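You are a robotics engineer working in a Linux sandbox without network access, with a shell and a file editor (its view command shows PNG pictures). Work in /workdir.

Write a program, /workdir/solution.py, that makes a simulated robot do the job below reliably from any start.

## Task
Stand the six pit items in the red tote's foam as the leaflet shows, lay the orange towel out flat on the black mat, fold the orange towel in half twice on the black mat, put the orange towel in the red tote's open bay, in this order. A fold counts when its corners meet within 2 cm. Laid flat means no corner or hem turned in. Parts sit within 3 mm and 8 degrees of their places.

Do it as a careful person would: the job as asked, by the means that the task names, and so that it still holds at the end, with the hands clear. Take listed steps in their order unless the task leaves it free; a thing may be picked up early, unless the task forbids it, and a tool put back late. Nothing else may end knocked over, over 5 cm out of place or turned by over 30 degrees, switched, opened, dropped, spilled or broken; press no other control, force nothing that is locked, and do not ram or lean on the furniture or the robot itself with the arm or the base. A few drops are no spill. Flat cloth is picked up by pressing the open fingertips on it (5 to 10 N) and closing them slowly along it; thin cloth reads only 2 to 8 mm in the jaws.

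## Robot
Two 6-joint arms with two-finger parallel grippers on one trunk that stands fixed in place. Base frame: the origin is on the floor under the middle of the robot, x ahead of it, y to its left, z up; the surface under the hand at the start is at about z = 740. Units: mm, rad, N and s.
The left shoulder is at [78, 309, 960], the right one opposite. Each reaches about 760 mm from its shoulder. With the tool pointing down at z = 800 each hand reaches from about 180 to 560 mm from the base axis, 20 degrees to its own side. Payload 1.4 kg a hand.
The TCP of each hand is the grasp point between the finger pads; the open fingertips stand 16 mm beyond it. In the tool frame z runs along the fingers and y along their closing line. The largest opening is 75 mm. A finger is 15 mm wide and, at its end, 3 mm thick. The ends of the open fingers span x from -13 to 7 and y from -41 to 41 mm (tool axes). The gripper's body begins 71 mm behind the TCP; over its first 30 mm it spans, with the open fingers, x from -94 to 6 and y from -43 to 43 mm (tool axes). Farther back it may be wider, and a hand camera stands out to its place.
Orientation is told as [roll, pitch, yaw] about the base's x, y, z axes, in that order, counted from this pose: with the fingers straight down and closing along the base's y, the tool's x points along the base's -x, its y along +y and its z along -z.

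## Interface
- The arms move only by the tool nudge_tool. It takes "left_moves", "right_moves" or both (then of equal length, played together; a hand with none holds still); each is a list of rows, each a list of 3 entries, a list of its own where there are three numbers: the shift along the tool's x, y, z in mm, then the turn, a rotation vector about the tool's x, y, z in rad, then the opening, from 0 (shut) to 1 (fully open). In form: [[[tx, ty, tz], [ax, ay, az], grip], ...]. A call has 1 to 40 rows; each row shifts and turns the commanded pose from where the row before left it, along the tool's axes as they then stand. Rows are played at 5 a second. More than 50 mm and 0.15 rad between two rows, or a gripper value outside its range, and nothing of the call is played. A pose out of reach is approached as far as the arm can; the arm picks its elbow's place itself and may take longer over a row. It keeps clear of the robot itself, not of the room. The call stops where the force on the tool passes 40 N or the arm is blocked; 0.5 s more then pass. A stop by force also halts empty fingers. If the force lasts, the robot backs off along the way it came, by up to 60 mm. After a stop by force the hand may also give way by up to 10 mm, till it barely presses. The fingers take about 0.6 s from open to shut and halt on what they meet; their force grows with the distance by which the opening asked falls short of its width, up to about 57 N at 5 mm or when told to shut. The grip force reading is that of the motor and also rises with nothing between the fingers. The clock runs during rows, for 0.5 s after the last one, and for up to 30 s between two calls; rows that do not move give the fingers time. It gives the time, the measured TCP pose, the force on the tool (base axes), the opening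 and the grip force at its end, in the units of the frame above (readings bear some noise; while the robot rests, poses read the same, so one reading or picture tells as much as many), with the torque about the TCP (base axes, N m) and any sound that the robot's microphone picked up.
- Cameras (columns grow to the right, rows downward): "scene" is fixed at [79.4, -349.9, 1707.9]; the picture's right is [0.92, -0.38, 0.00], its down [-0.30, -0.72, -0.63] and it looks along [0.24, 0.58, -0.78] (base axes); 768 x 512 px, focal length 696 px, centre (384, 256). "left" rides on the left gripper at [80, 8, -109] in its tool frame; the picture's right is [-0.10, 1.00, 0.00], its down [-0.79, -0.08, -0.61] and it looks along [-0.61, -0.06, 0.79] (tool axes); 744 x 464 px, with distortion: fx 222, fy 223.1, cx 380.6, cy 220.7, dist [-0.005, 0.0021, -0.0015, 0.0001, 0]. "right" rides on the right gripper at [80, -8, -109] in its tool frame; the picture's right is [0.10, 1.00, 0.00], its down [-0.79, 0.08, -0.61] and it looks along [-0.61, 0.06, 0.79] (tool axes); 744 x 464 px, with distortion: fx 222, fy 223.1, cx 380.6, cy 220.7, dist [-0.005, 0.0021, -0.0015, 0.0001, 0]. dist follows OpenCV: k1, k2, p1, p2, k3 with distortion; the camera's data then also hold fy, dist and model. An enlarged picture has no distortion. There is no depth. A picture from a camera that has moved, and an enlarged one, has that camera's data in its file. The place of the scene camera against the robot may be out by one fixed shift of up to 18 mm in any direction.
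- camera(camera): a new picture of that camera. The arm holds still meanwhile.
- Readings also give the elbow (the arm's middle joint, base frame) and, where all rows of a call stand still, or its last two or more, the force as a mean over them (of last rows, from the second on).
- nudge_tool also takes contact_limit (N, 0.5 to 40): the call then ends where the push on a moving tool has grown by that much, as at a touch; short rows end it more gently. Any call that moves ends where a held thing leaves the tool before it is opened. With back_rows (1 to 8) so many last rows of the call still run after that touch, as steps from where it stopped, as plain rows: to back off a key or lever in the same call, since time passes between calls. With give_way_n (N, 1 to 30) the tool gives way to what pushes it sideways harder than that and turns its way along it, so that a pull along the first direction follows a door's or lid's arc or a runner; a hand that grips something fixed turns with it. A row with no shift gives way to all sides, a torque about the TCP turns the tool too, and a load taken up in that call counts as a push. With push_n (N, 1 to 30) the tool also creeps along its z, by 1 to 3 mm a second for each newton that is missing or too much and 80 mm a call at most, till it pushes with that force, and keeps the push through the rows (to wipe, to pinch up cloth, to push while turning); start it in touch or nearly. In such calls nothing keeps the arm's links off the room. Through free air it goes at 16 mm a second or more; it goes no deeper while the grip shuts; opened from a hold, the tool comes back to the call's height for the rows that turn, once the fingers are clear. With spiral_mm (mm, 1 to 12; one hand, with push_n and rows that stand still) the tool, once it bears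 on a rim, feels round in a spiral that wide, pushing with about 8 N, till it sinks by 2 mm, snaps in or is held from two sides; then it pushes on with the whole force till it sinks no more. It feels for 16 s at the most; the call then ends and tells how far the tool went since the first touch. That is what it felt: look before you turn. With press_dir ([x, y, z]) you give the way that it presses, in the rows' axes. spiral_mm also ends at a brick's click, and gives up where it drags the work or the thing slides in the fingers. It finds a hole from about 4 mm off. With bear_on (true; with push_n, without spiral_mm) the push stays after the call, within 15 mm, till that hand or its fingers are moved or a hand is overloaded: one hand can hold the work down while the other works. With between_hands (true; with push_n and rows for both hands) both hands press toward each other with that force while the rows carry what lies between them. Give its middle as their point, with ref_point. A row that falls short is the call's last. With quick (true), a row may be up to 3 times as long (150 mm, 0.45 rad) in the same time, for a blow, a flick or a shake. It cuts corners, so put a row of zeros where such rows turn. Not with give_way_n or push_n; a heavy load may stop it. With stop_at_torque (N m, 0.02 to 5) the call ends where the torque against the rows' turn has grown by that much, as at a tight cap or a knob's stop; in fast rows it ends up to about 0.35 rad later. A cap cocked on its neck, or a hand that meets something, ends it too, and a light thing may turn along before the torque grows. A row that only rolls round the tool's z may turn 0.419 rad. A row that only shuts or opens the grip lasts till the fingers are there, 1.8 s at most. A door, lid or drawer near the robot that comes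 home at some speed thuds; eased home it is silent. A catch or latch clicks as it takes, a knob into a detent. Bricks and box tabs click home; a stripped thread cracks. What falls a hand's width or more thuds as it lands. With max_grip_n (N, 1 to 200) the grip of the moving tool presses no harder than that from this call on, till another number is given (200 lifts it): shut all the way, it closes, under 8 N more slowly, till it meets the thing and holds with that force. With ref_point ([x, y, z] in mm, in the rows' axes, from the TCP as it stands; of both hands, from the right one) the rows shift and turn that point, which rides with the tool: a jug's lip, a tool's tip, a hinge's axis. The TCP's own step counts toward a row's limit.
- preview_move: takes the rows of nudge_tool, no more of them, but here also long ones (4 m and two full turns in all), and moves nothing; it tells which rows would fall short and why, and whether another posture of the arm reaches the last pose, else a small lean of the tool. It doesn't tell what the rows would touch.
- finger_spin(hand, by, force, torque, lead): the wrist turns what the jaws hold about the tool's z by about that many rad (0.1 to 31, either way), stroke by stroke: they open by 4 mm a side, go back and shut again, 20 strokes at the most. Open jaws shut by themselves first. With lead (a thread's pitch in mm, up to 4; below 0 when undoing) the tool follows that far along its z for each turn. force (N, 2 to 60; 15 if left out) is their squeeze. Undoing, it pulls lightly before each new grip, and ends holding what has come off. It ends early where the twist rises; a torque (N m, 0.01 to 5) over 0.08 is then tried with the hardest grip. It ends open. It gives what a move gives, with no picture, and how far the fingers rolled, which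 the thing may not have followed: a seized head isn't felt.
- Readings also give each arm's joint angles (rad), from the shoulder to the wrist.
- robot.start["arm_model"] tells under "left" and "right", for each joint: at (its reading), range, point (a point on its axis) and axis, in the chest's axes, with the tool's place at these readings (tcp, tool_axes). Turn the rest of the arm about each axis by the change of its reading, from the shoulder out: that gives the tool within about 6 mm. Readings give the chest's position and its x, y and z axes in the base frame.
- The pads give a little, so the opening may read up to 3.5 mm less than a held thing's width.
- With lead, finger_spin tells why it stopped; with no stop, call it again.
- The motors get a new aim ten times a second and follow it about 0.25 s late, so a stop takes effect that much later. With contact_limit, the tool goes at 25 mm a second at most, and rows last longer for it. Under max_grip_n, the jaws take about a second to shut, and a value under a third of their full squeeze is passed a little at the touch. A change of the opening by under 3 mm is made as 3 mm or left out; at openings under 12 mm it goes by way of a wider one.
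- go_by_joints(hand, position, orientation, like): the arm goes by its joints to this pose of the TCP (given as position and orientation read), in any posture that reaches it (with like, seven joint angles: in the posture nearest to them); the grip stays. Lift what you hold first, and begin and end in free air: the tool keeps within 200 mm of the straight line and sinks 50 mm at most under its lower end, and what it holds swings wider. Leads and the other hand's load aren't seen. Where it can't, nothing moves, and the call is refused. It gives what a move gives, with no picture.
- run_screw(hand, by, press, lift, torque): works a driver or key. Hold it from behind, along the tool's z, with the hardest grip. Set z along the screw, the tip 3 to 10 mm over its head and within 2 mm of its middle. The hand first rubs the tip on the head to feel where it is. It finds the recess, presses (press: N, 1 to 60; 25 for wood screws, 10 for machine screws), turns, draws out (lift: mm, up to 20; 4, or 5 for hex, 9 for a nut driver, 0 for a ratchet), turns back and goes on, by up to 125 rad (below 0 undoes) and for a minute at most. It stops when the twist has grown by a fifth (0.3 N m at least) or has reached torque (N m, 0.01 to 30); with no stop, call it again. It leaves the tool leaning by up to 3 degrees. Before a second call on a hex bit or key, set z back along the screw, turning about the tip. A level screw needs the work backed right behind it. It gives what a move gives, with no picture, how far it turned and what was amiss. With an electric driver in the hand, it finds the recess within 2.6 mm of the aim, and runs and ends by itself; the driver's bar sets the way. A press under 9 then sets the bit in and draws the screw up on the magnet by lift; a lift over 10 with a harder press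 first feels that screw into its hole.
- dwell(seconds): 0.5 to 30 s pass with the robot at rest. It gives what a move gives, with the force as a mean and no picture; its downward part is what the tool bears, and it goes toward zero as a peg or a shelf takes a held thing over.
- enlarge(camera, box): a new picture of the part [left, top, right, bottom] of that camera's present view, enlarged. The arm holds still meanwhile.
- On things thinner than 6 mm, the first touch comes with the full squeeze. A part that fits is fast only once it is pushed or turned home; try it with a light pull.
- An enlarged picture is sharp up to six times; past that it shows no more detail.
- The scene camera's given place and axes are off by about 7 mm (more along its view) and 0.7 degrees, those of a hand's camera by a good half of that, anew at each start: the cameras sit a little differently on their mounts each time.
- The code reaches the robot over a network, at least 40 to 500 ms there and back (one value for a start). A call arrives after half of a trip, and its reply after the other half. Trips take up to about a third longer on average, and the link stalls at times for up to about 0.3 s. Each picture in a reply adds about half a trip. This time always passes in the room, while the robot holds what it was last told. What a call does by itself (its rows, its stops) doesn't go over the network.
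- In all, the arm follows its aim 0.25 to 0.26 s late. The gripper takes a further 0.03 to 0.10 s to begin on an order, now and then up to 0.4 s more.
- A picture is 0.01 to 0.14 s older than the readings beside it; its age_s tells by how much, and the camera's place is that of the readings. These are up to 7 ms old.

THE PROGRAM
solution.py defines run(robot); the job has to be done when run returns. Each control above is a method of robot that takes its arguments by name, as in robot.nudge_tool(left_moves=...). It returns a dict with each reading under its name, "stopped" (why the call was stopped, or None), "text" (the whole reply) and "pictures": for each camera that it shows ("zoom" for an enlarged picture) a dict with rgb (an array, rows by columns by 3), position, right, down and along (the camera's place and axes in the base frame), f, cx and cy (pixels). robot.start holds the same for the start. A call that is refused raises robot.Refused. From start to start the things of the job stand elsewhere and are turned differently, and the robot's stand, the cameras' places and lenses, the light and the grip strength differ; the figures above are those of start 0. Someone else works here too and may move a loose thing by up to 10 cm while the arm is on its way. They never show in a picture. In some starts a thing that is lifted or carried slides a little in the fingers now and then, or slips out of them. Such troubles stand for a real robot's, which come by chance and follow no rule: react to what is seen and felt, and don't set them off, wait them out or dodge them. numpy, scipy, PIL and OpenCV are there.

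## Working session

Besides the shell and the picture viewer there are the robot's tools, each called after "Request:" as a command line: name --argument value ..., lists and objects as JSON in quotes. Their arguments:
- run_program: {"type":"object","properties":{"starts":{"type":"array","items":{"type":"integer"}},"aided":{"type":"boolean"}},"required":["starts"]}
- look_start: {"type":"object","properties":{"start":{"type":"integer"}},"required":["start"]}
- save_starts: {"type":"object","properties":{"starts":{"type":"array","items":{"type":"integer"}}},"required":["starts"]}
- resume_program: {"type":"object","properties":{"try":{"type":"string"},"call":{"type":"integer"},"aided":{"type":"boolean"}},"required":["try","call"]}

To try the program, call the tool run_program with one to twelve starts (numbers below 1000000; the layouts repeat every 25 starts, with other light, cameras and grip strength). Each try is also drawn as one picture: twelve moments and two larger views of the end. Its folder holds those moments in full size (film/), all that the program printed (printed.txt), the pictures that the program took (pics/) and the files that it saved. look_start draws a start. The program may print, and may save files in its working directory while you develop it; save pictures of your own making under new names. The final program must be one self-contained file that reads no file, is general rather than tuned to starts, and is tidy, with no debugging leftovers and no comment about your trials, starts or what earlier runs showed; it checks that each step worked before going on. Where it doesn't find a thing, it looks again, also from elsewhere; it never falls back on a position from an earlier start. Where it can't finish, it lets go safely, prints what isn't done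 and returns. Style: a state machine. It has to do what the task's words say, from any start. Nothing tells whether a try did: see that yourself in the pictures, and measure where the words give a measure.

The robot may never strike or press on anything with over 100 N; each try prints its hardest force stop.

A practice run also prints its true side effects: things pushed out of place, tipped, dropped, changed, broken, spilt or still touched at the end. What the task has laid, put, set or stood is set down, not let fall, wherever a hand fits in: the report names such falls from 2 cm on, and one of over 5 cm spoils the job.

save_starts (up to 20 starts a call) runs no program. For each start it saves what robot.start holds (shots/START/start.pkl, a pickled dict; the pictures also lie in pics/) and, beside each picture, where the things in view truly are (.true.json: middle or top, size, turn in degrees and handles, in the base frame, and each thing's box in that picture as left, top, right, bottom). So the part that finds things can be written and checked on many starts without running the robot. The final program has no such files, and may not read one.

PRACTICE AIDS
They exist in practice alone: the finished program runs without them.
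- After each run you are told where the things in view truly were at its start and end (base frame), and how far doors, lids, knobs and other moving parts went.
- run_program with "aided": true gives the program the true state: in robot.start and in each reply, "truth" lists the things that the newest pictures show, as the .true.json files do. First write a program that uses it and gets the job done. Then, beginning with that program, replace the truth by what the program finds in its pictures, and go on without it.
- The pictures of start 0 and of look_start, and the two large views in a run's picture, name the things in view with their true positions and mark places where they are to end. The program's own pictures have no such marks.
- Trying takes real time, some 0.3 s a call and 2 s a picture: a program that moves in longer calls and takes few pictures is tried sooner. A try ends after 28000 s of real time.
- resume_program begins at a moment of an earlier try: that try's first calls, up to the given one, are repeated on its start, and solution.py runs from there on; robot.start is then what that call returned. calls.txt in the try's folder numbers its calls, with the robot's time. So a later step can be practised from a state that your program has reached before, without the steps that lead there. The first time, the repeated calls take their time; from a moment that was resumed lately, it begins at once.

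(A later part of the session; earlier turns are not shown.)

```bash
cd /workdir; cat src/45_cloth.py
```

```text
# ---------------------------------------------------------------- seeing and handling cloth

LONG_SIDE, SHORT_SIDE, LAYER = 400.0, 280.0, 6.0
NEAT_SIDES = (((272, 392), (296, 416)), ((132, 390), (152, 415)), ((122, 180), (152, 208)))
NEAT_CUT, NEAT_SHARE = (17, 32, 32), (0.945, 0.4, 0.18)
DIAGONAL = np.hypot(LONG_SIDE, SHORT_SIDE)
TABLE_GRID = np.stack(np.meshgrid(np.arange(-194.0, 240), np.arange(-560.0, 330)), -1)
PINCH_OPENING, PINCH_PRESS_N = 52.0, 9.0
CAREFUL, BRISK = 12, 110      # speeds, in mm a row
PLEAT = 11.0      # how much cloth a pinch at the hem draws in from the inner side
CUBE = np.array(list(itertools.product((0, -1, 1), repeat=3)))
WEDGE = np.array([place for place in itertools.product(np.arange(3, 25, 1.5), repeat=2) if length(place) < 25])
SMOOTH_OUT = ((3, 0, 12), (8, 0, 24), (13, 0, 36), (18, 1, 48), (20, 12, 48), (20, 30, 48))
FROM_TIPS = pose([0, 0, -FINGERTIP])
NO_POINTS = np.zeros((0, 3))


def bearing(angle):
    return np.stack([np.cos(angle), np.sin(angle)], -1)


def axes(toward):
    """The level directions along a heading and to the left of it."""
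    return bearing(toward + np.array([0, np.pi / 2]))


def tilted(places, toward, tilt):
    """Frames whose x runs toward a heading, tilted so that a tool that hangs in them points that way."""
    return pose(places, turn_about(2, toward) @ turn_about(1, -np.asarray(tilt)))


def choices(*values):
    return [grid.ravel() for grid in np.meshgrid(*values)]


def off_mat(places):
    return length(np.maximum(abs(places[..., :2]) - MAT_HALF, 0))


@dataclass(eq=False)
class Corner:
    """A corner of the towel's outline. Blunt is how far the cloth stays short of where its sides would meet; the doubt
    is 0 for one of the towel's own corners that lies flat, and 1 or more for the end of a fold."""
    place: np.ndarray
    inward: float
    angle: float = np.pi / 2
    blunt: float = 0.0
    doubt: float = 1.0

    def pinch_middles(self, closings):
        """For each closing direction, a place where one fingertip is well on the cloth and the other on its hem."""
        normals = bearing(self.inward + (np.pi - self.angle) / 2 * np.array([1, -1]))
        deeper = bearing(closings) @ normals.T
        deeper *= np.where(deeper.sum(-1, keepdims=True) < 0, -1, 1)
        depths = 11 + np.maximum(11 * deeper, -PINCH_OPENING / 2 * deeper)
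        return self.place + depths @ np.linalg.inv(normals).T + max(self.blunt - 4, 0) * bearing(self.inward)


def carve(pictures, points):
    """Which points are orange in all the pictures that show them, and how many pictures show each."""
    orange, views = np.ones(points.shape[:-1], bool), np.zeros(points.shape[:-1], int)
    for picture in pictures:
        pixels = picture.project(points)
        is_orange = picture.sample(picture.orange, pixels) > 0.5
        shown = picture.within(pixels) & (is_orange | (picture.sample(picture.covered, pixels) == 0))
        orange &= is_orange | ~shown
        views += shown
    return orange & (views > 0), views


class Spread:
    """What the towel covers of the table, if it is so many layers thick."""

    def __init__(self, pictures, layers=1):
        self.pictures, self.layers = pictures, layers
        orange, views = carve(pictures, at_height(TABLE_GRID, np.array([1, LAYER * layers - 1])[:, None, None]))
        orange, views = orange.all(0), views.min(0)
        cloth = cv2.morphologyEx(np.uint8(orange), cv2.MORPH_CLOSE, np.ones((5, 5)))
        contours = cv2.findContours(cloth, cv2.RETR_EXTERNAL, cv2.CHAIN_APPROX_NONE)[0]
        contour = max(contours, key=cv2.contourArea, default=np.zeros((1, 1, 2), np.int32))
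        self.area = cv2.contourArea(contour)
        self.share = self.area / (LONG_SIDE * SHORT_SIDE)
        if self.area < 2000:
            raise StepFailed("the towel is not in sight")
        cells = gaussian_filter1d(np.float64(contour[:, 0]), 1.5, axis=0, mode="wrap")
        way = np.cumsum(length(cells - np.roll(cells, 1, 0)))
        cells = np.column_stack([np.interp(np.arange(way[0], way[-1]), way, axis) for axis in cells.T])
        unseen = np.pad(np.uint8(views == 0)[1:-1, 1:-1], 1, constant_values=1)
        self.open_ended = cv2.dilate(unseen, np.ones((7, 7)))[tuple(np.int32(cells.round()).T[::-1])] > 0
        self.rim = cells + TABLE_GRID[0, 0]
        self.corners = self.find_corners()

    def shows(self, place):
        return carve(self.pictures, at_height(place + 10 * ring(8), 0.0))[1].all()

    def find_corners(self):
        def along(mm):
            return np.roll(self.rim, -mm, 0)

        sides = np.stack([heading(along(26) - along(8)), heading(along(-26) - along(-8))], 1)
        angles = (sides[:, 0] - sides[:, 1]) % (2 * np.pi)
        sharpness = -((heading(along(16) - self.rim) - heading(along(-16) - self.rim)) % (2 * np.pi))
        unsure = maximum_filter1d(np.uint8(self.open_ended), 41, mode="wrap")
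        peaks = (sharpness == maximum_filter1d(sharpness, 33, mode="wrap")) & (angles < 2.3) & (unsure == 0)
        corners = []
        for i in np.nonzero(peaks)[0]:
            angle, inward = max(angles[i], 0.8), sides[i, 1] + angles[i] / 2
            normals = bearing(inward + (np.pi - angle) / 2 * np.array([-1, 1]))
            place = np.linalg.solve(normals, np.sum(normals * [along(10)[i], along(-10)[i]], 1))
            doubt = self.crookedness(i) / 0.6 + self.shading(place + WEDGE @ axes(inward - np.pi / 4)) / 0.02 - 1.5
            corners.append(Corner(place, inward, angle, length(self.rim - place).min(), max(doubt, 0)))
        return corners

    def crookedness(self, index):
        """How far the outline round one of its points strays from a right angle."""
        before, after = (np.take(self.rim, index + way * np.arange(25), 0, mode="wrap") for way in (-1, 1))
        both = np.vstack([before - before.mean(0), (after - after.mean(0)) @ axes(np.pi / 2)])
        return np.linalg.svd(both)[1][1] / np.sqrt(len(both))

    def shading(self, places):
        """How uneven the cloth's colour is at these places, beyond a steady slope of the light."""
        picture = max(self.pictures, key=lambda picture: picture.shows(picture.project(at_height(places, 5.0))).mean())
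        shades = np.log(np.mean([picture.sample(picture.rgb, picture.project(at_height(places + 1.5 * step[:2], 5.0)))
                                 for step in CUBE[::3]], 0) + 8)
        plane = at_height(places, 1.0)
        return np.std(shades - plane @ np.linalg.lstsq(plane, shades, rcond=None)[0])

    def box(self, toward):
        """Middle, heading and sides of the tightest rectangle, told along the side that is nearest to a heading."""
        middle, sides, angle = cv2.minAreaRect(np.float32(self.rim))
        quarters = round((toward - np.radians(angle)) / (np.pi / 2))
        return np.array(middle), np.radians(angle) + quarters * np.pi / 2, np.roll(sides, quarters)

    def box_corners(self, toward):
        """The corners of that rectangle: near right, near left, far right, far left."""
        middle, toward, sides = self.box(toward)
        ends = np.array(list(itertools.product((-1, 1), repeat=2)))
        return [Corner(place, toward + heading(-end), blunt=length(self.rim - place).min())
                for end, place in zip(ends, middle + sides / 2 * ends @ axes(toward))]

    def is_neat(self, folds, slack=0):
        """Whether this is the full rectangle of a towel that is flat, or truly folded so many times."""
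        sides = np.sort(self.box(0.0)[2])
        least, most = NEAT_SIDES[folds]
        return ((least <= sides + slack).all() and (sides <= most).all() and self.share > NEAT_SHARE[folds] - slack / 300
                and max(corner.blunt for corner in self.box_corners(0.0)) < NEAT_CUT[folds] + slack)

    def handles(self):
        """The corners to choose from. An outline that nearly fills its rectangle has one at each corner of that."""
        framed = [self.corner_like(corner, 25) for corner in self.box_corners(0.0)]
        if self.is_neat(0, slack=8):
            return [replace(corner, doubt=min(corner.doubt, 0.5)) for corner in framed]
        full = self.area > 0.88 * self.box(0.0)[2].prod()
        return self.corners + [corner for corner in framed if full and corner.blunt < 30 and corner not in self.corners]

    def confirmed_by(self, picture):
        """The outline as one more picture trims it, if that shows the towel still in its place."""
        trimmed = Spread(self.pictures + [picture], self.layers)
        if np.sum(length(self.rim[:, None] - trimmed.rim[::5]).min(1) > 8 + 4 * self.layers) > 80:
            raise StepFailed("the towel has been moved")
        return trimmed

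    def corner_like(self, corner, within):
        """This outline's corner that best answers to an expected one; that one itself if none is made out."""
        near = [each for each in self.corners
                if length(each.place - corner.place) < within and np.cos(each.inward - corner.inward) > 0.7]
        return min(near, key=lambda each: length(each.place - corner.place) + within / 3 * min(each.doubt, 1), default=corner)


class ClothHands:
    """The rig's hands at work on the towel. Poses are those of the fingertips. A hand that holds cloth is kept
    turned as it took hold, but for a bend that reach and room ask for."""

    def __init__(self, rig):
        self.rig = rig
        self.wanted, self.bend, self.flaps, self.planned = {}, {}, {}, {}

    def tips(self, hand):
        return (self.rig.tool(hand) @ inverse(FROM_TIPS))[:3, 3]

    def span(self):
        return length(self.tips("left") - self.tips("right"))

    def flap(self, hand):
        """Where the held corner comes to lie, from the fingertips."""
        return self.wanted[hand][:2, :3] @ self.flaps[hand]

    def strain(self, hand, points):
        """How near these places of the fingertips are to the end of the arm's reach, or to a shoulder."""
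        distance, other = (length((points - self.rig.root(each))[..., :2]) for each in (hand, OTHER[hand]))
        easy = np.interp(points[..., 2], (0, 25, 100, 300, 500), (580, 655, 700, 730, 690))
        return (np.maximum(distance - easy, 0) / 30) ** 3 + (np.maximum(235 - np.minimum(distance, other), 0) / 30) ** 2

    def posture(self, hand, points):
        """Rough joint angles for these places of the fingertips, with the hand leaning out as far as it has to."""
        way = points - self.rig.root(hand)
        tool, arm = WRIST_LINK + WRIST_TO_TCP[2] + FINGERTIP, UPPER_ARM + FOREARM[2]
        play = np.arccos(np.clip((length(way) ** 2 + tool ** 2 - arm ** 2) / (2 * tool * length(way)), -1, 1))
        lean = np.maximum(np.arccos(-unit(way)[..., 2]) - play, 0.3)
        return self.rig.solve(hand, pose(points, tool_turn(heading(way), lean)) @ FROM_TIPS)[0]

    def jostle(self, places):
        """How much the arms are in each other's way with the fingertips at these places; one without a place rests."""
        rig = self.rig
        left, right = (self.posture(hand, places[hand]) if hand in places else rig.solve(hand, rig.rest_pose(hand))[0]
                       for hand in HANDS)
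        return (np.maximum(50 - rig.arms_apart("left", left, right), 0) / 25) ** 2

    def awkwardness(self, hand, poses, opening):
        """How near poses bring the arm to the ends of its joints, to obstacles and to the other arm."""
        rig = self.rig
        q, margin = rig.solve(hand, poses @ FROM_TIPS)
        points, radii = rig.body(hand, q, opening + 5)
        room = np.minimum(rig.distance(points, ("towel", "table")) - 6, points[..., 2] + 100 * (radii < 1) - 4)
        crowding = rig.crowding(hand, q) if opening else 0.1 * np.maximum(25 - rig.arms_apart(hand, q, self.planned[OTHER[hand]]), 0)
        return (60 * np.maximum(0.08 - margin, 0) + 3 * np.maximum(0.25 - margin, 0)
                + 0.3 * np.maximum(radii - room, 0).max(-1) + crowding)

    def ease(self, hand, poses, bends=np.zeros(3), steps=(0.48, 0.32, 0.16, 0.08), opening=0):
        """Bends poses as little as reach and room ask; tells them, their bends and their costs."""
        for step in steps:
            trials = bends[..., None, :] + step * CUBE + np.zeros((len(poses), 1, 1))
            turns = from_rotvec(trials.reshape(-1, 3)).reshape(len(poses), -1, 3, 3)
            bent = pose(poses[:, None, :3, 3], turns @ poses[:, None, :3, :3])
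            costs = 1.5 * length(trials) ** 2 + self.awkwardness(hand, bent, opening)
            best = np.arange(len(poses)), costs.argmin(1)
            bends = trials[best]
        return bent[best], bends, costs[best]

    def view(self, place, distance):
        """An enlarged picture of the towel, from the free hand that is best placed to look at this place."""
        rig = self.rig
        hand = min(HANDS, key=lambda hand: abs(np.log(length(rig.root(hand)[:2] - place) / 400)) + NEVER * rig.holds(hand))
        if not rig.holds(OTHER[hand]):
            rig.rest(OTHER[hand])
        rig.go(hand, rig.viewpoint(hand, at_height(place, 0.0), distance, gaze=0.2), opening=0)
        if rig.width(hand) > 2 * NO_LAYER:
            rig.load[hand] = NO_POINTS
            raise StepFailed("the towel clings to the fingers")
        return rig.look(hand, at_height(Spread([rig.look(hand)]).rim, 0.0))

    def survey(self, place, layers=1):
        """The whole outline of the towel; looks again where a part of it is hidden."""
        pictures = []
        for distance in (440, 360, 300):
            pictures.append(self.view(place, distance / layers ** 0.35))
            spread = Spread(pictures, layers)
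            unknown = spread.open_ended
            for hand in filter(self.rig.holds, HANDS):
                unknown = unknown & (length(spread.rim - self.tips(hand)[:2]) > 110)
            if unknown.sum() < 12:
                break
            place = spread.rim[gaussian_filter1d(np.float32(unknown), 25, mode="wrap").argmax()]
        self.rig.blocks["towel"] = Heap(cv2.convexHull(np.float32(spread.rim))[:, 0], 40.0)
        return spread

    def pinch_pose(self, hand, corner, closing=None):
        """The best pose for pinching a corner, closing along the given heading if it can, and its cost. Fingers that
        point toward the towel's body have to turn less against the cloth when they reach out with it."""
        rig = self.rig
        azimuth, lean = choices(np.radians(np.arange(0, 360, 10)) + (closing or 0), np.radians(np.arange(-18, 50, 6)))
        poses = pose(at_height(corner.pinch_middles(azimuth + np.pi / 2), 0.0), tool_turn(azimuth, lean))
        costs = rig.pose_costs(hand, shifted(poses @ FROM_TIPS, 8 * UP), PINCH_OPENING, spare=("towel",))
        if closing is not None:
            costs += 2 * abs(np.cos(azimuth - closing)) + 1.2 * (1 - lean * np.cos(azimuth - corner.inward))
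        costs += rig.crowding(hand, rig.solve(hand, shifted(poses @ FROM_TIPS, 60 * UP))[0])
        return poses[costs.argmin()], costs.min()

    def choose_grip(self, hand, frames, opening):
        """The pose within these frames, closing along their x, that is the easiest to take in the first of them
        and to keep in the others; and its cost."""
        side, lean, yaw = map(np.radians, choices([-90, 90], np.arange(-72, 73, 6), [-24, -12, 0, 12, 24]))
        poses = pose(frames[0, :3, 3], turn_about(2, yaw) @ frames[0, :3, :3] @ tool_turn(side, lean))
        costs = self.awkwardness(hand, poses, opening) + 8 * yaw ** 2 + 0.4 * lean ** 2
        few = costs.argsort()[:20]
        grips = inverse(frames[0]) @ poses[few]
        costs = costs[few] + sum(self.ease(hand, frame @ grips)[2] for frame in frames[1:])
        return grips[costs.argmin()], costs.min()

    def hover(self, hand, goal, opening=PINCH_OPENING):
        """Goes above a pose, more upright and nodding, so that the camera sees the mat past the fingers; but no
        farther than lets it see that place past the shoulder plate."""
        nods = turn_about(0, 0.65 * goal[2, 1]) @ turn_about(1, np.arange(0, 0.7, 0.1) - max(0.35 + np.arcsin(goal[2, 0]), 0))
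        above = shifted(goal, at_height(-70 * abs(goal[2, 1]) * goal[:2, 2], 95.0)) @ pose(np.zeros(3), nods)
        tools = self.ease(hand, above, opening=opening)[0] @ FROM_TIPS
        sights, plate = np.linspace((tools @ camera_mount(hand))[:, :3, 3], goal[:3, 3], 40), self.rig.obstacles()["trunk"]
        room = corner_distance(plate.across(sights), sights[..., 2] - plate.top).min(0)
        self.rig.go(hand, tools[np.minimum(room, 5).argmax()], opening=opening)

    def pinch(self, hand, corner, closing=None):
        """Looks closely at a corner and pinches it; follows it if it has moved, and tries again if it escapes."""
        for _ in range(4):
            goal, cost = self.pinch_pose(hand, corner, closing)
            if cost >= NEVER:
                break
            self.hover(hand, goal)
            spread = Spread([self.rig.look(hand)])
            if spread.shows(corner.place) and length(spread.rim - corner.place).min() > corner.blunt + 10:
                corner, last = spread.corner_like(corner, 120), corner
                if corner is last:
                    break
                continue
            corner = spread.corner_like(corner, 20)
            goal[:2, 3] = corner.pinch_middles(heading(goal[:3, 1]))
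            if self.pinch_at(hand, goal):
                flap = (corner.place - goal[:2, 3]) @ goal[:2, :3]
                self.flaps[hand] = flap + [0, np.copysign(PLEAT, flap[1]), 0]
                return
        raise StepFailed(f"the {hand} hand does not get the towel's corner")

    def pinch_edge(self, corners):
        """Gets a corner into each hand, the farther one first; that hand makes room for the other."""
        rig, along = self.rig, heading(corners["left"].place - corners["right"].place)
        second, first = sorted(HANDS, key=lambda hand: length(corners[hand].place - rig.root(hand)[:2]) + NEVER * rig.holds(hand))
        if not rig.holds(first):
            self.pinch(first, corners[first], along)
        apart = self.tips(first)[:2] - corners[second].place
        if length(apart) < 170:
            aside = unit(unit(apart) + 0.5 * unit(rig.root(first) - rig.root(second))[:2])
            self.sweep({first: [at_height(np.clip(corners[second].place + 190 * aside, -MAT_HALF, MAT_HALF), 70.0)]})
        self.pinch(second, corners[second], along)

    def poise(self, hand, goal, opening):
        """Brings the open fingers exactly over a pose."""
        self.rig.move(hand, shifted(goal @ FROM_TIPS, 40 * UP), opening=opening)
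        self.rig.look(hand)
        self.rig.settle(hand, shifted(goal @ FROM_TIPS, 22 * UP), within=1.5, tries=3)

    def pinch_at(self, hand, goal):
        """Presses the open fingertips on the cloth, closes them and lifts a little; tells whether they hold a pleat.
        Cloth that slides under a fingertip may end the call as a thing that has left the tool; then it goes on."""
        rig = self.rig
        self.poise(hand, goal, PINCH_OPENING)
        touching = shifted(rig.aim[hand], (LAYER / 2 - self.tips(hand)[2]) * UP)
        forces = PINCH_PRESS_N * np.interp(np.arange(21), (-1, 3, 16, 20), (0, 1, 1.15, 0))
        way = [touching, *pressing_aims(hand, touching, forces), *between(touching, shifted(touching, 35 * UP), 12)]
        openings, row = np.interp(np.arange(len(way)), (5, 16), (PINCH_OPENING, 0)), 0
        for _ in range(3):
            lead = between(rig.aim[hand], way[row], 7)[:-1]
            stopped = rig.play({hand: lead + way[row:]}, {hand: np.pad(openings[row:], (len(lead), 0), "edge")}, max_grip_n=200)
            if not stopped or "left the tool" not in stopped:
                break
            row = np.argmax(openings <= max(rig.width(hand), 0))
        if stopped or rig.width(hand) < NO_LAYER:
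            rig.grip(hand, PINCH_OPENING)
            rig.let_go(hand)
            return False
        self.take_hold(hand, goal)
        return True

    def take_hold(self, hand, goal):
        """Notes that the hand has shut on the towel at a pose, and checks it."""
        self.rig.load[hand] = NO_POINTS
        self.rig.hang_free(hand)
        self.wanted[hand] = shifted(goal, self.tips(hand)[2] * UP - goal[2, 3] * UP)
        self.bend[hand], self.flaps[hand] = np.zeros((2, 3))
        self.check_holds()

    def check_holds(self):
        for hand in HANDS:
            if self.rig.load[hand] is not None and not self.rig.holds(hand):
                raise StepFailed(f"the {hand} hand does not hold the towel")

    def steer(self, ways, speed=15):
        """Takes the holding fingertips through equally many poses for each hand; tells their last poses. Careful moves
        make up for the sag that the arms have at their start."""
        rig, aims, last = self.rig, {hand: [] for hand in ways}, {}
        sags = {hand: np.clip((rig.aim[hand] - rig.read(hand))[2, 3], -20, 30) * (speed <= CAREFUL) * UP for hand in ways}
        self.planned = {hand: rig.joints(hand) for hand in HANDS}
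        for goals in zip(*ways.values()):
            count = max(len(between(self.wanted[hand], goal, 45, 0.25)) for hand, goal in zip(ways, goals))
            for hand, goal in zip(ways, goals):
                for share in np.arange(1, count + 1) / count:
                    wanted = twisted(self.wanted[hand], share * twist_between(self.wanted[hand], goal))
                    (last[hand],), self.bend[hand], _ = self.ease(hand, wanted[None], self.bend[hand], (0.2, 0.08, 0.04))
                    q = solve_joints(hand, rig.calibration.reading_for(hand, shifted(last[hand], sags[hand]) @ FROM_TIPS))[0]
                    self.planned[hand] = np.clip(q, JOINT_LOW + 0.02, JOINT_HIGH - 0.02)
                    aims[hand].append(link_frames(hand, self.planned[hand])[6])
                self.wanted[hand] = goal
        rig.pass_through(aims, speed, slack=80)
        self.check_holds()
        return last

    def sweep(self, ways, speed=35):
        """Takes the holding fingertips through places. Two hands turn with the line between them, one with its arm."""
        places = {hand: np.vstack([self.wanted[hand][:3, 3], way]) for hand, way in ways.items()}
        yaws = {hand: heading(way - places.get(OTHER[hand], self.rig.root(hand))) for hand, way in places.items()}
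        return self.steer({hand: pose(way, turn_about(2, yaws[hand][1:] - yaws[hand][0]) @ self.wanted[hand][:3, :3])
                           for hand, way in ways.items()}, speed)

    def stretch(self):
        """Holds the towel up between both hands and draws it taut; tells the fingertips' distance."""
        along = unit(self.rig.root("left") - self.rig.root("right"))
        wanted = self.span() - 70
        while wanted < DIAGONAL and self.span() > wanted - 28:
            wanted += 40 if self.span() > wanted - 18 else 22
            self.sweep({hand: [[-40, 0, 410] + SIDE[hand] * wanted / 2 * along] for hand in HANDS})
        return self.span()

    def lay(self, ways, speed=48):
        """Lets the towel hang still at the first places. Its lowest part lands briskly, or it would roll under."""
        self.sweep({hand: [at_height((self.tips(hand) + way[0]) / 2, 0.9 * max(self.tips(hand)[2], way[0, 2])), way[0]]
                    for hand, way in ways.items()})
        self.rig.call("dwell", seconds=1.0)
        self.sweep({hand: way[1:2] for hand, way in ways.items()}, speed)
        self.sweep({hand: way[2:] for hand, way in ways.items()}, speed=22)

    def slip_off(self, towards, steps):
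        """Lets go in steps, each a distance toward the hand's heading, a rise and an opening; then rises clear."""
        rig = self.rig
        ahead, rise, openings = np.transpose(steps)
        shifts = {hand: at_height(ahead[:, None] * bearing(toward), rise) for hand, toward in towards.items()}
        rig.play({hand: shifted(rig.aim[hand], shifts[hand] @ rig.calibration.base[:3, :3]) for hand in towards},
                 dict.fromkeys(towards, openings))
        for hand in towards:
            rig.load[hand], self.wanted[hand] = None, shifted(self.wanted[hand], shifts[hand][-1])
        self.sweep({hand: [self.wanted[hand][:3, 3] + (100 - rise[-1]) * UP] for hand in towards})

    def release(self, *hands):
        """Opens the fingers slowly, so that the inner one stays and the outer one strokes the corner out."""
        self.slip_off({hand: heading(self.wanted[hand][:3, 1] * self.flaps[hand][1]) for hand in hands}, SMOOTH_OUT)
```

```bash
cd /workdir; cat src/55_folding.py src/90_main.py
```

```text
# ---------------------------------------------------------------- folding the towel and stowing it

LAY_UNDER = ((-50, 280), (80, 135), (150, 80), (135, 90))
BRING_DOWN = ((13, 45), (3, 26))
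PRE_SHEAR = {"left": 5.0, "right": 12.0}      # the second fold pushes the upper layer out at the right end
TWO_LAYERS = 5.6
HEM_PINCH, HEM_LANDING = np.array([(19.0, -45.0), (-37.0, -47.0)])      # from a corner, along and across the towel
ARC = ((15, 50, 0), (60, 110, 0), (130, 145, -0.2), (200, 125, -0.4))
LAND = ((55, 70), (25, 48), (0, 33))
DRAGGED = 14.0      # how far the lower half follows the end that is lifted
PINCH_TILT, LANDING_TILT = 0.175, -0.44
ROLL_OUT = ((1, 0, 12), (3, 0, 24), (6, 0, 36), (12, 0, 45), (22, 2, 45), (32, 10, 45), (35, 30, 45), (30, 65, 45))
BACK_OUT = ((3, 3, 18), (6, 6, 26), (9, 9, 34), (12, 12, 42), (0, 14, 42), (-12, 22, 42), (-20, 50, 42), (-20, 80, 42))
RIDGE_OPENING, RIDGE_TILT, SCOOP_TILT = 55.0, 0.78, 1.05


class Folder:
    """States that fold the flat towel twice and put it in the bay. For the first fold it is lifted by its near hem,
    the far hem is laid down under it, and the held corners are brought back onto that. For the second, one end is
    pinched against a finger that stands on the mat, and carried over."""

    def __init__(self, rig):
        self.rig, self.cloth = rig, ClothHands(rig)
        self.spreader = Spreader(rig, self.cloth, self.take_hem)
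        self.begin = self.spreader.begin
        self.spread = self.place = self.toward = self.line = self.hand = self.grip = self.mates = self.mate = None
        self.folds = 0
        self.done = False

    def undone(self):
        steps = ["lay the towel flat", "fold the towel", "fold the towel again", "put the towel in the bay"]
        return steps[self.spreader.done + self.folds + self.done:]

    @property
    def layers(self):
        return 2 ** self.folds

    def take_hem(self):
        spread, self.folds = self.spreader.spread, 0
        right, left = (spread.corner_like(corner, 20) for corner in spread.box_corners(0.0)[:2])
        self.cloth.pinch_edge({"left": left, "right": right})
        return self.lay_under

    def lay_under(self):
        """Lays the lower half down away from the robot, as well in line with the bay as the hands reach."""
        span = LONG_SIDE - sum(abs(self.cloth.flap(hand)[1]) for hand in HANDS) - 4
        lines = Edge.grid(np.arange(-165.0, -34, 5), np.arange(-25.0, 26, 5), [0])
        ends = np.array([lines.mark(hand, LONG_SIDE + 20) for hand in HANDS])
        cramped = np.maximum(170 - self.rig.obstacles()["trunk"].across(ends).min(0), 0)
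        costs = (self.spreader.burden(lines.marks(span, *LAY_UNDER, (0, 0))) + abs(lines.middle - [-80, 0]).sum(1) / 150
                 + np.sum((off_mat(ends) / 12) ** 2, 0) + (cramped / 50) ** 2)
        self.line = lines[costs.argmin()]
        self.cloth.lay(self.line.marks(span, *LAY_UNDER), BRISK)
        return self.find_mates

    def find_mates(self):
        """Brings the held corners back step by step, till each hand's camera has the lower corner in view."""
        rig, cloth = self.rig, self.cloth
        for _ in range(7):
            self.mates, ways = {}, {}
            for hand in HANDS:
                guess = Corner(cloth.wanted[hand][:2, 3] + cloth.flap(hand) - [75, 0], -SIDE[hand] * np.pi / 4)
                mate = Spread([rig.look(hand)]).corner_like(guess, 70)
                ways[hand] = [at_height(np.maximum(mate.place - cloth.flap(hand) + [40, 0], FOR_PINCHING[0]), 62.0)]
                if mate is not guess:
                    self.mates[hand] = mate
            cloth.sweep(ways, CAREFUL)
            if len(self.mates) == 2:
                return self.bring_down
        raise StepFailed("the lower corners are not in sight")

    def bring_down(self):
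        """Brings the held corners down on the lower ones, which are looked at anew on the way."""
        rig, cloth = self.rig, self.cloth
        for short, z in BRING_DOWN:
            self.mates = {hand: Spread([rig.look(hand)]).corner_like(mate, 30) for hand, mate in self.mates.items()}
            last = cloth.sweep({hand: [at_height(mate.place - cloth.flap(hand) + [short, PRE_SHEAR[hand]], z)]
                                for hand, mate in self.mates.items()}, CAREFUL)
        for hand in HANDS:
            rig.settle(hand, last[hand] @ FROM_TIPS, within=3, tries=1)
        cloth.release(*HANDS)
        self.place, self.folds = sum(mate.place for mate in self.mates.values()) / 2 + [SHORT_SIDE / 4, 0], 1
        return self.check_folds

    def check_folds(self):
        """A fold whose corners do not meet has a larger outline than it should."""
        self.spread = self.cloth.survey(self.place, self.layers)
        self.place, self.toward, _ = self.spread.box(np.pi / 2)
        if not self.spread.is_neat(self.folds):
            self.folds = 0
            raise StepFailed("the corners of the fold do not meet")
        return self.take_ridge if self.folds == 2 else self.take_end

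    def choose_hand(self, frames, opening):
        """Takes the hand for which the way through the frames is easier over the first, and looks at the towel again."""
        grips = {hand: self.cloth.choose_grip(hand, np.array(frames), opening) for hand in HANDS}
        self.hand = min(HANDS, key=lambda hand: grips[hand][1])
        self.grip = grips[self.hand][0]
        self.rig.rest(OTHER[self.hand])
        self.cloth.hover(self.hand, frames[0] @ self.grip, opening)
        self.spread = self.spread.confirmed_by(self.rig.look(self.hand))
        return self.hand

    def end_frame(self, through, ahead, z, tilt):
        """A frame by the towel's end that is nearer to the tote, on the line along the towel through a place."""
        along, beside = axes(self.toward) @ (self.spread.rim - through).T
        end = np.percentile(along[abs(beside) < 18], 15)
        return tilted(at_height(through + (end + ahead) * bearing(self.toward), z), self.toward, tilt)

    def take_end(self):
        cloth = self.cloth
        corner, mate = (self.spread.corner_like(corner, 25) for corner in self.spread.box_corners(self.toward)[1::2])
        self.mate = replace(mate, place=mate.place - DRAGGED * bearing(self.toward))
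        through, landing = [corner.place, self.mate.place] + [HEM_PINCH, HEM_LANDING] @ axes(self.toward)
        hand = self.choose_hand([self.end_frame(through, HEM_PINCH[0], 0, PINCH_TILT),
                                 tilted(at_height(landing, 35), self.toward, LANDING_TILT)], PINCH_OPENING)
        if not cloth.pinch_at(hand, self.end_frame(through, HEM_PINCH[0], 0, PINCH_TILT) @ self.grip):
            raise StepFailed("the fingers did not get the towel's end")
        if self.rig.width(hand) < TWO_LAYERS:
            cloth.sweep({hand: [at_height(cloth.wanted[hand][:2, 3], 18)]}, CAREFUL)
            cloth.slip_off({hand: self.toward + np.pi}, SMOOTH_OUT)
            raise StepFailed("the fingers got only the upper layer")
        return self.carry_over

    def carry_over(self):
        """Brings the held end down on the other one, which is looked at anew on the way, and lets it roll out."""
        rig, cloth, hand = self.rig, self.cloth, self.hand
        ahead, z, tilt = np.transpose(ARC)
        places = at_height(cloth.tips(hand)[:2] + ahead[:, None] * bearing(self.toward), z)
        cloth.steer({hand: tilted(places, self.toward, tilt) @ self.grip})
        for short, z in LAND:
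            self.mate = Spread([rig.look(hand)], self.layers).corner_like(self.mate, 25)
            place = at_height(self.mate.place + (HEM_LANDING - [short, 0]) @ axes(self.toward), z)
            last = cloth.steer({hand: [tilted(place, self.toward, LANDING_TILT) @ self.grip]}, CAREFUL)
        rig.settle(hand, last[hand] @ FROM_TIPS, within=2, tries=2)
        cloth.slip_off({hand: self.toward}, ROLL_OUT)
        self.place, self.folds = self.mate.place - [95, 65] @ axes(self.toward), 2
        return self.check_folds

    def way_to_bay(self):
        """Frames that draw the package by its ridge over the rim and to the far end of the bay."""
        bay = self.rig.calibration.tote @ flat_pose(*BAY_MIDDLE, np.pi / 2)
        return bay @ tilted([(240, 0, 40), (180, 0, 62), (60, 0, 62), (-30, 0, 50), (-72, 0, 30), (-72, 0, 16)], 0.0, RIDGE_TILT)

    def ridge_frame(self):
        """Where the open fingertips are when the lower one lies under the bulge of the second fold."""
        return self.end_frame(self.place, *RIDGE_OPENING / 2 * bearing(SCOOP_TILT), SCOOP_TILT)

    def take_ridge(self):
        """Slides one finger along the mat up to the ridge and closes the other down on it."""
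        rig, cloth = self.rig, self.cloth
        hand = self.choose_hand([self.ridge_frame(), *self.way_to_bay()[1::2]], RIDGE_OPENING)
        goal, back = self.ridge_frame() @ self.grip, at_height(-22 * bearing(self.toward), 0.0)
        cloth.poise(hand, shifted(goal, back), RIDGE_OPENING)
        rig.lower(hand, shifted(goal @ FROM_TIPS, back - 3 * UP))
        rig.shift(hand, -1.5 * back, speed=5, contact_limit=20)
        openings = np.linspace(RIDGE_OPENING, 0, 10)[[*range(1, 10), -1, -1]]
        to_lower_finger = -np.sign(goal[2, 1]) * goal[:3, 1] @ rig.calibration.base[:3, :3]
        rig.play({hand: shifted(rig.aim[hand], (RIDGE_OPENING - openings)[:, None] / 2 * to_lower_finger)}, {hand: openings})
        rig.shift(hand, back + 40 * UP, speed=12)
        cloth.take_hold(hand, goal)
        return self.draw_into_bay

    def draw_into_bay(self):
        self.cloth.steer({self.hand: self.way_to_bay()[:2] @ self.grip})
        self.rig.look(self.hand)
        frames = self.way_to_bay()
        self.cloth.steer({self.hand: frames[2:] @ self.grip})
        toward = heading(frames[-1, :3, 0])
        self.cloth.slip_off({self.hand: toward}, BACK_OUT)
        self.place = frames[-1, :2, 3] + 75 * bearing(toward)
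        return self.check_bay

    def check_bay(self):
        rig = self.rig
        rig.blocks.pop("towel", None)
        self.spread = self.cloth.survey(self.place, self.layers)
        rim = carry(inverse(rig.calibration.tote), at_height(self.spread.rim, 0.0))[:, :2]
        if (abs(rim - BAY_MIDDLE) > BAY_HALF + 5).any():
            raise StepFailed("the towel is not all in the bay")
        self.done = True
        return None

    def recover(self):
        state = self.spreader.recover()
        return self.check_folds if self.folds else state
# ---------------------------------------------------------------- the state machine

class Settler:
    """States that find the mat and the tote and calibrate the hands' cameras."""

    def __init__(self, rig):
        self.rig = rig
        self.done = False

    def undone(self):
        return [] if self.done else ["find the mat and the tote"]

    def begin(self):
        rig = self.rig
        if not rig.calibrate([rig.snapshot(camera) for camera in ("scene",) + HANDS]):
            raise StepFailed("no picture shows the mat and the tote")
        return self.look_at_fingers

    def look_at_fingers(self):
        rig = self.rig
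        for hand in HANDS:
            tips = np.vstack([finger_points(rig.width(hand), side)[:24] for side in (1, -1)])
            rig.calibration.see_fingers(rig.look(hand, carry(rig.tool(hand), tips)), rig.width(hand))
        self.done = True
        return None

    def recover(self):
        """Raises the hands a little, for another view."""
        rig = self.rig
        rig.play({hand: between(rig.aim[hand], shifted(rig.aim[hand], 40 * UP), 20) for hand in HANDS})
        return self.begin


def run_states(machine, patience):
    """Steps through a machine's states; after a failed step it goes on with the machine's recovery."""
    state = machine.begin
    while state is not None and patience > 0:
        try:
            state = state()
        except StepFailed as failure:
            print(f"Setback: {failure}.")
            state, patience = machine.recover, patience - 1


def free_hands(rig):
    for hand in HANDS if rig.calibration is not None else ():
        try:
            rig.let_go(hand)
        except StepFailed as failure:
            print(f"Setback: {failure}.")


def run(robot):
    rig = Rig(robot)
    machines = [(Settler(rig), 4), (Packer(rig), 30), (Folder(rig), 20)]
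    for machine, patience in machines:
        run_states(machine, patience)
        if machine.undone():
            free_hands(rig)
            break
    undone = [step for machine, _ in machines for step in machine.undone()]
    print("Not done: " + "; ".join(undone) + "." if undone else "The pit kit is packed.")
```

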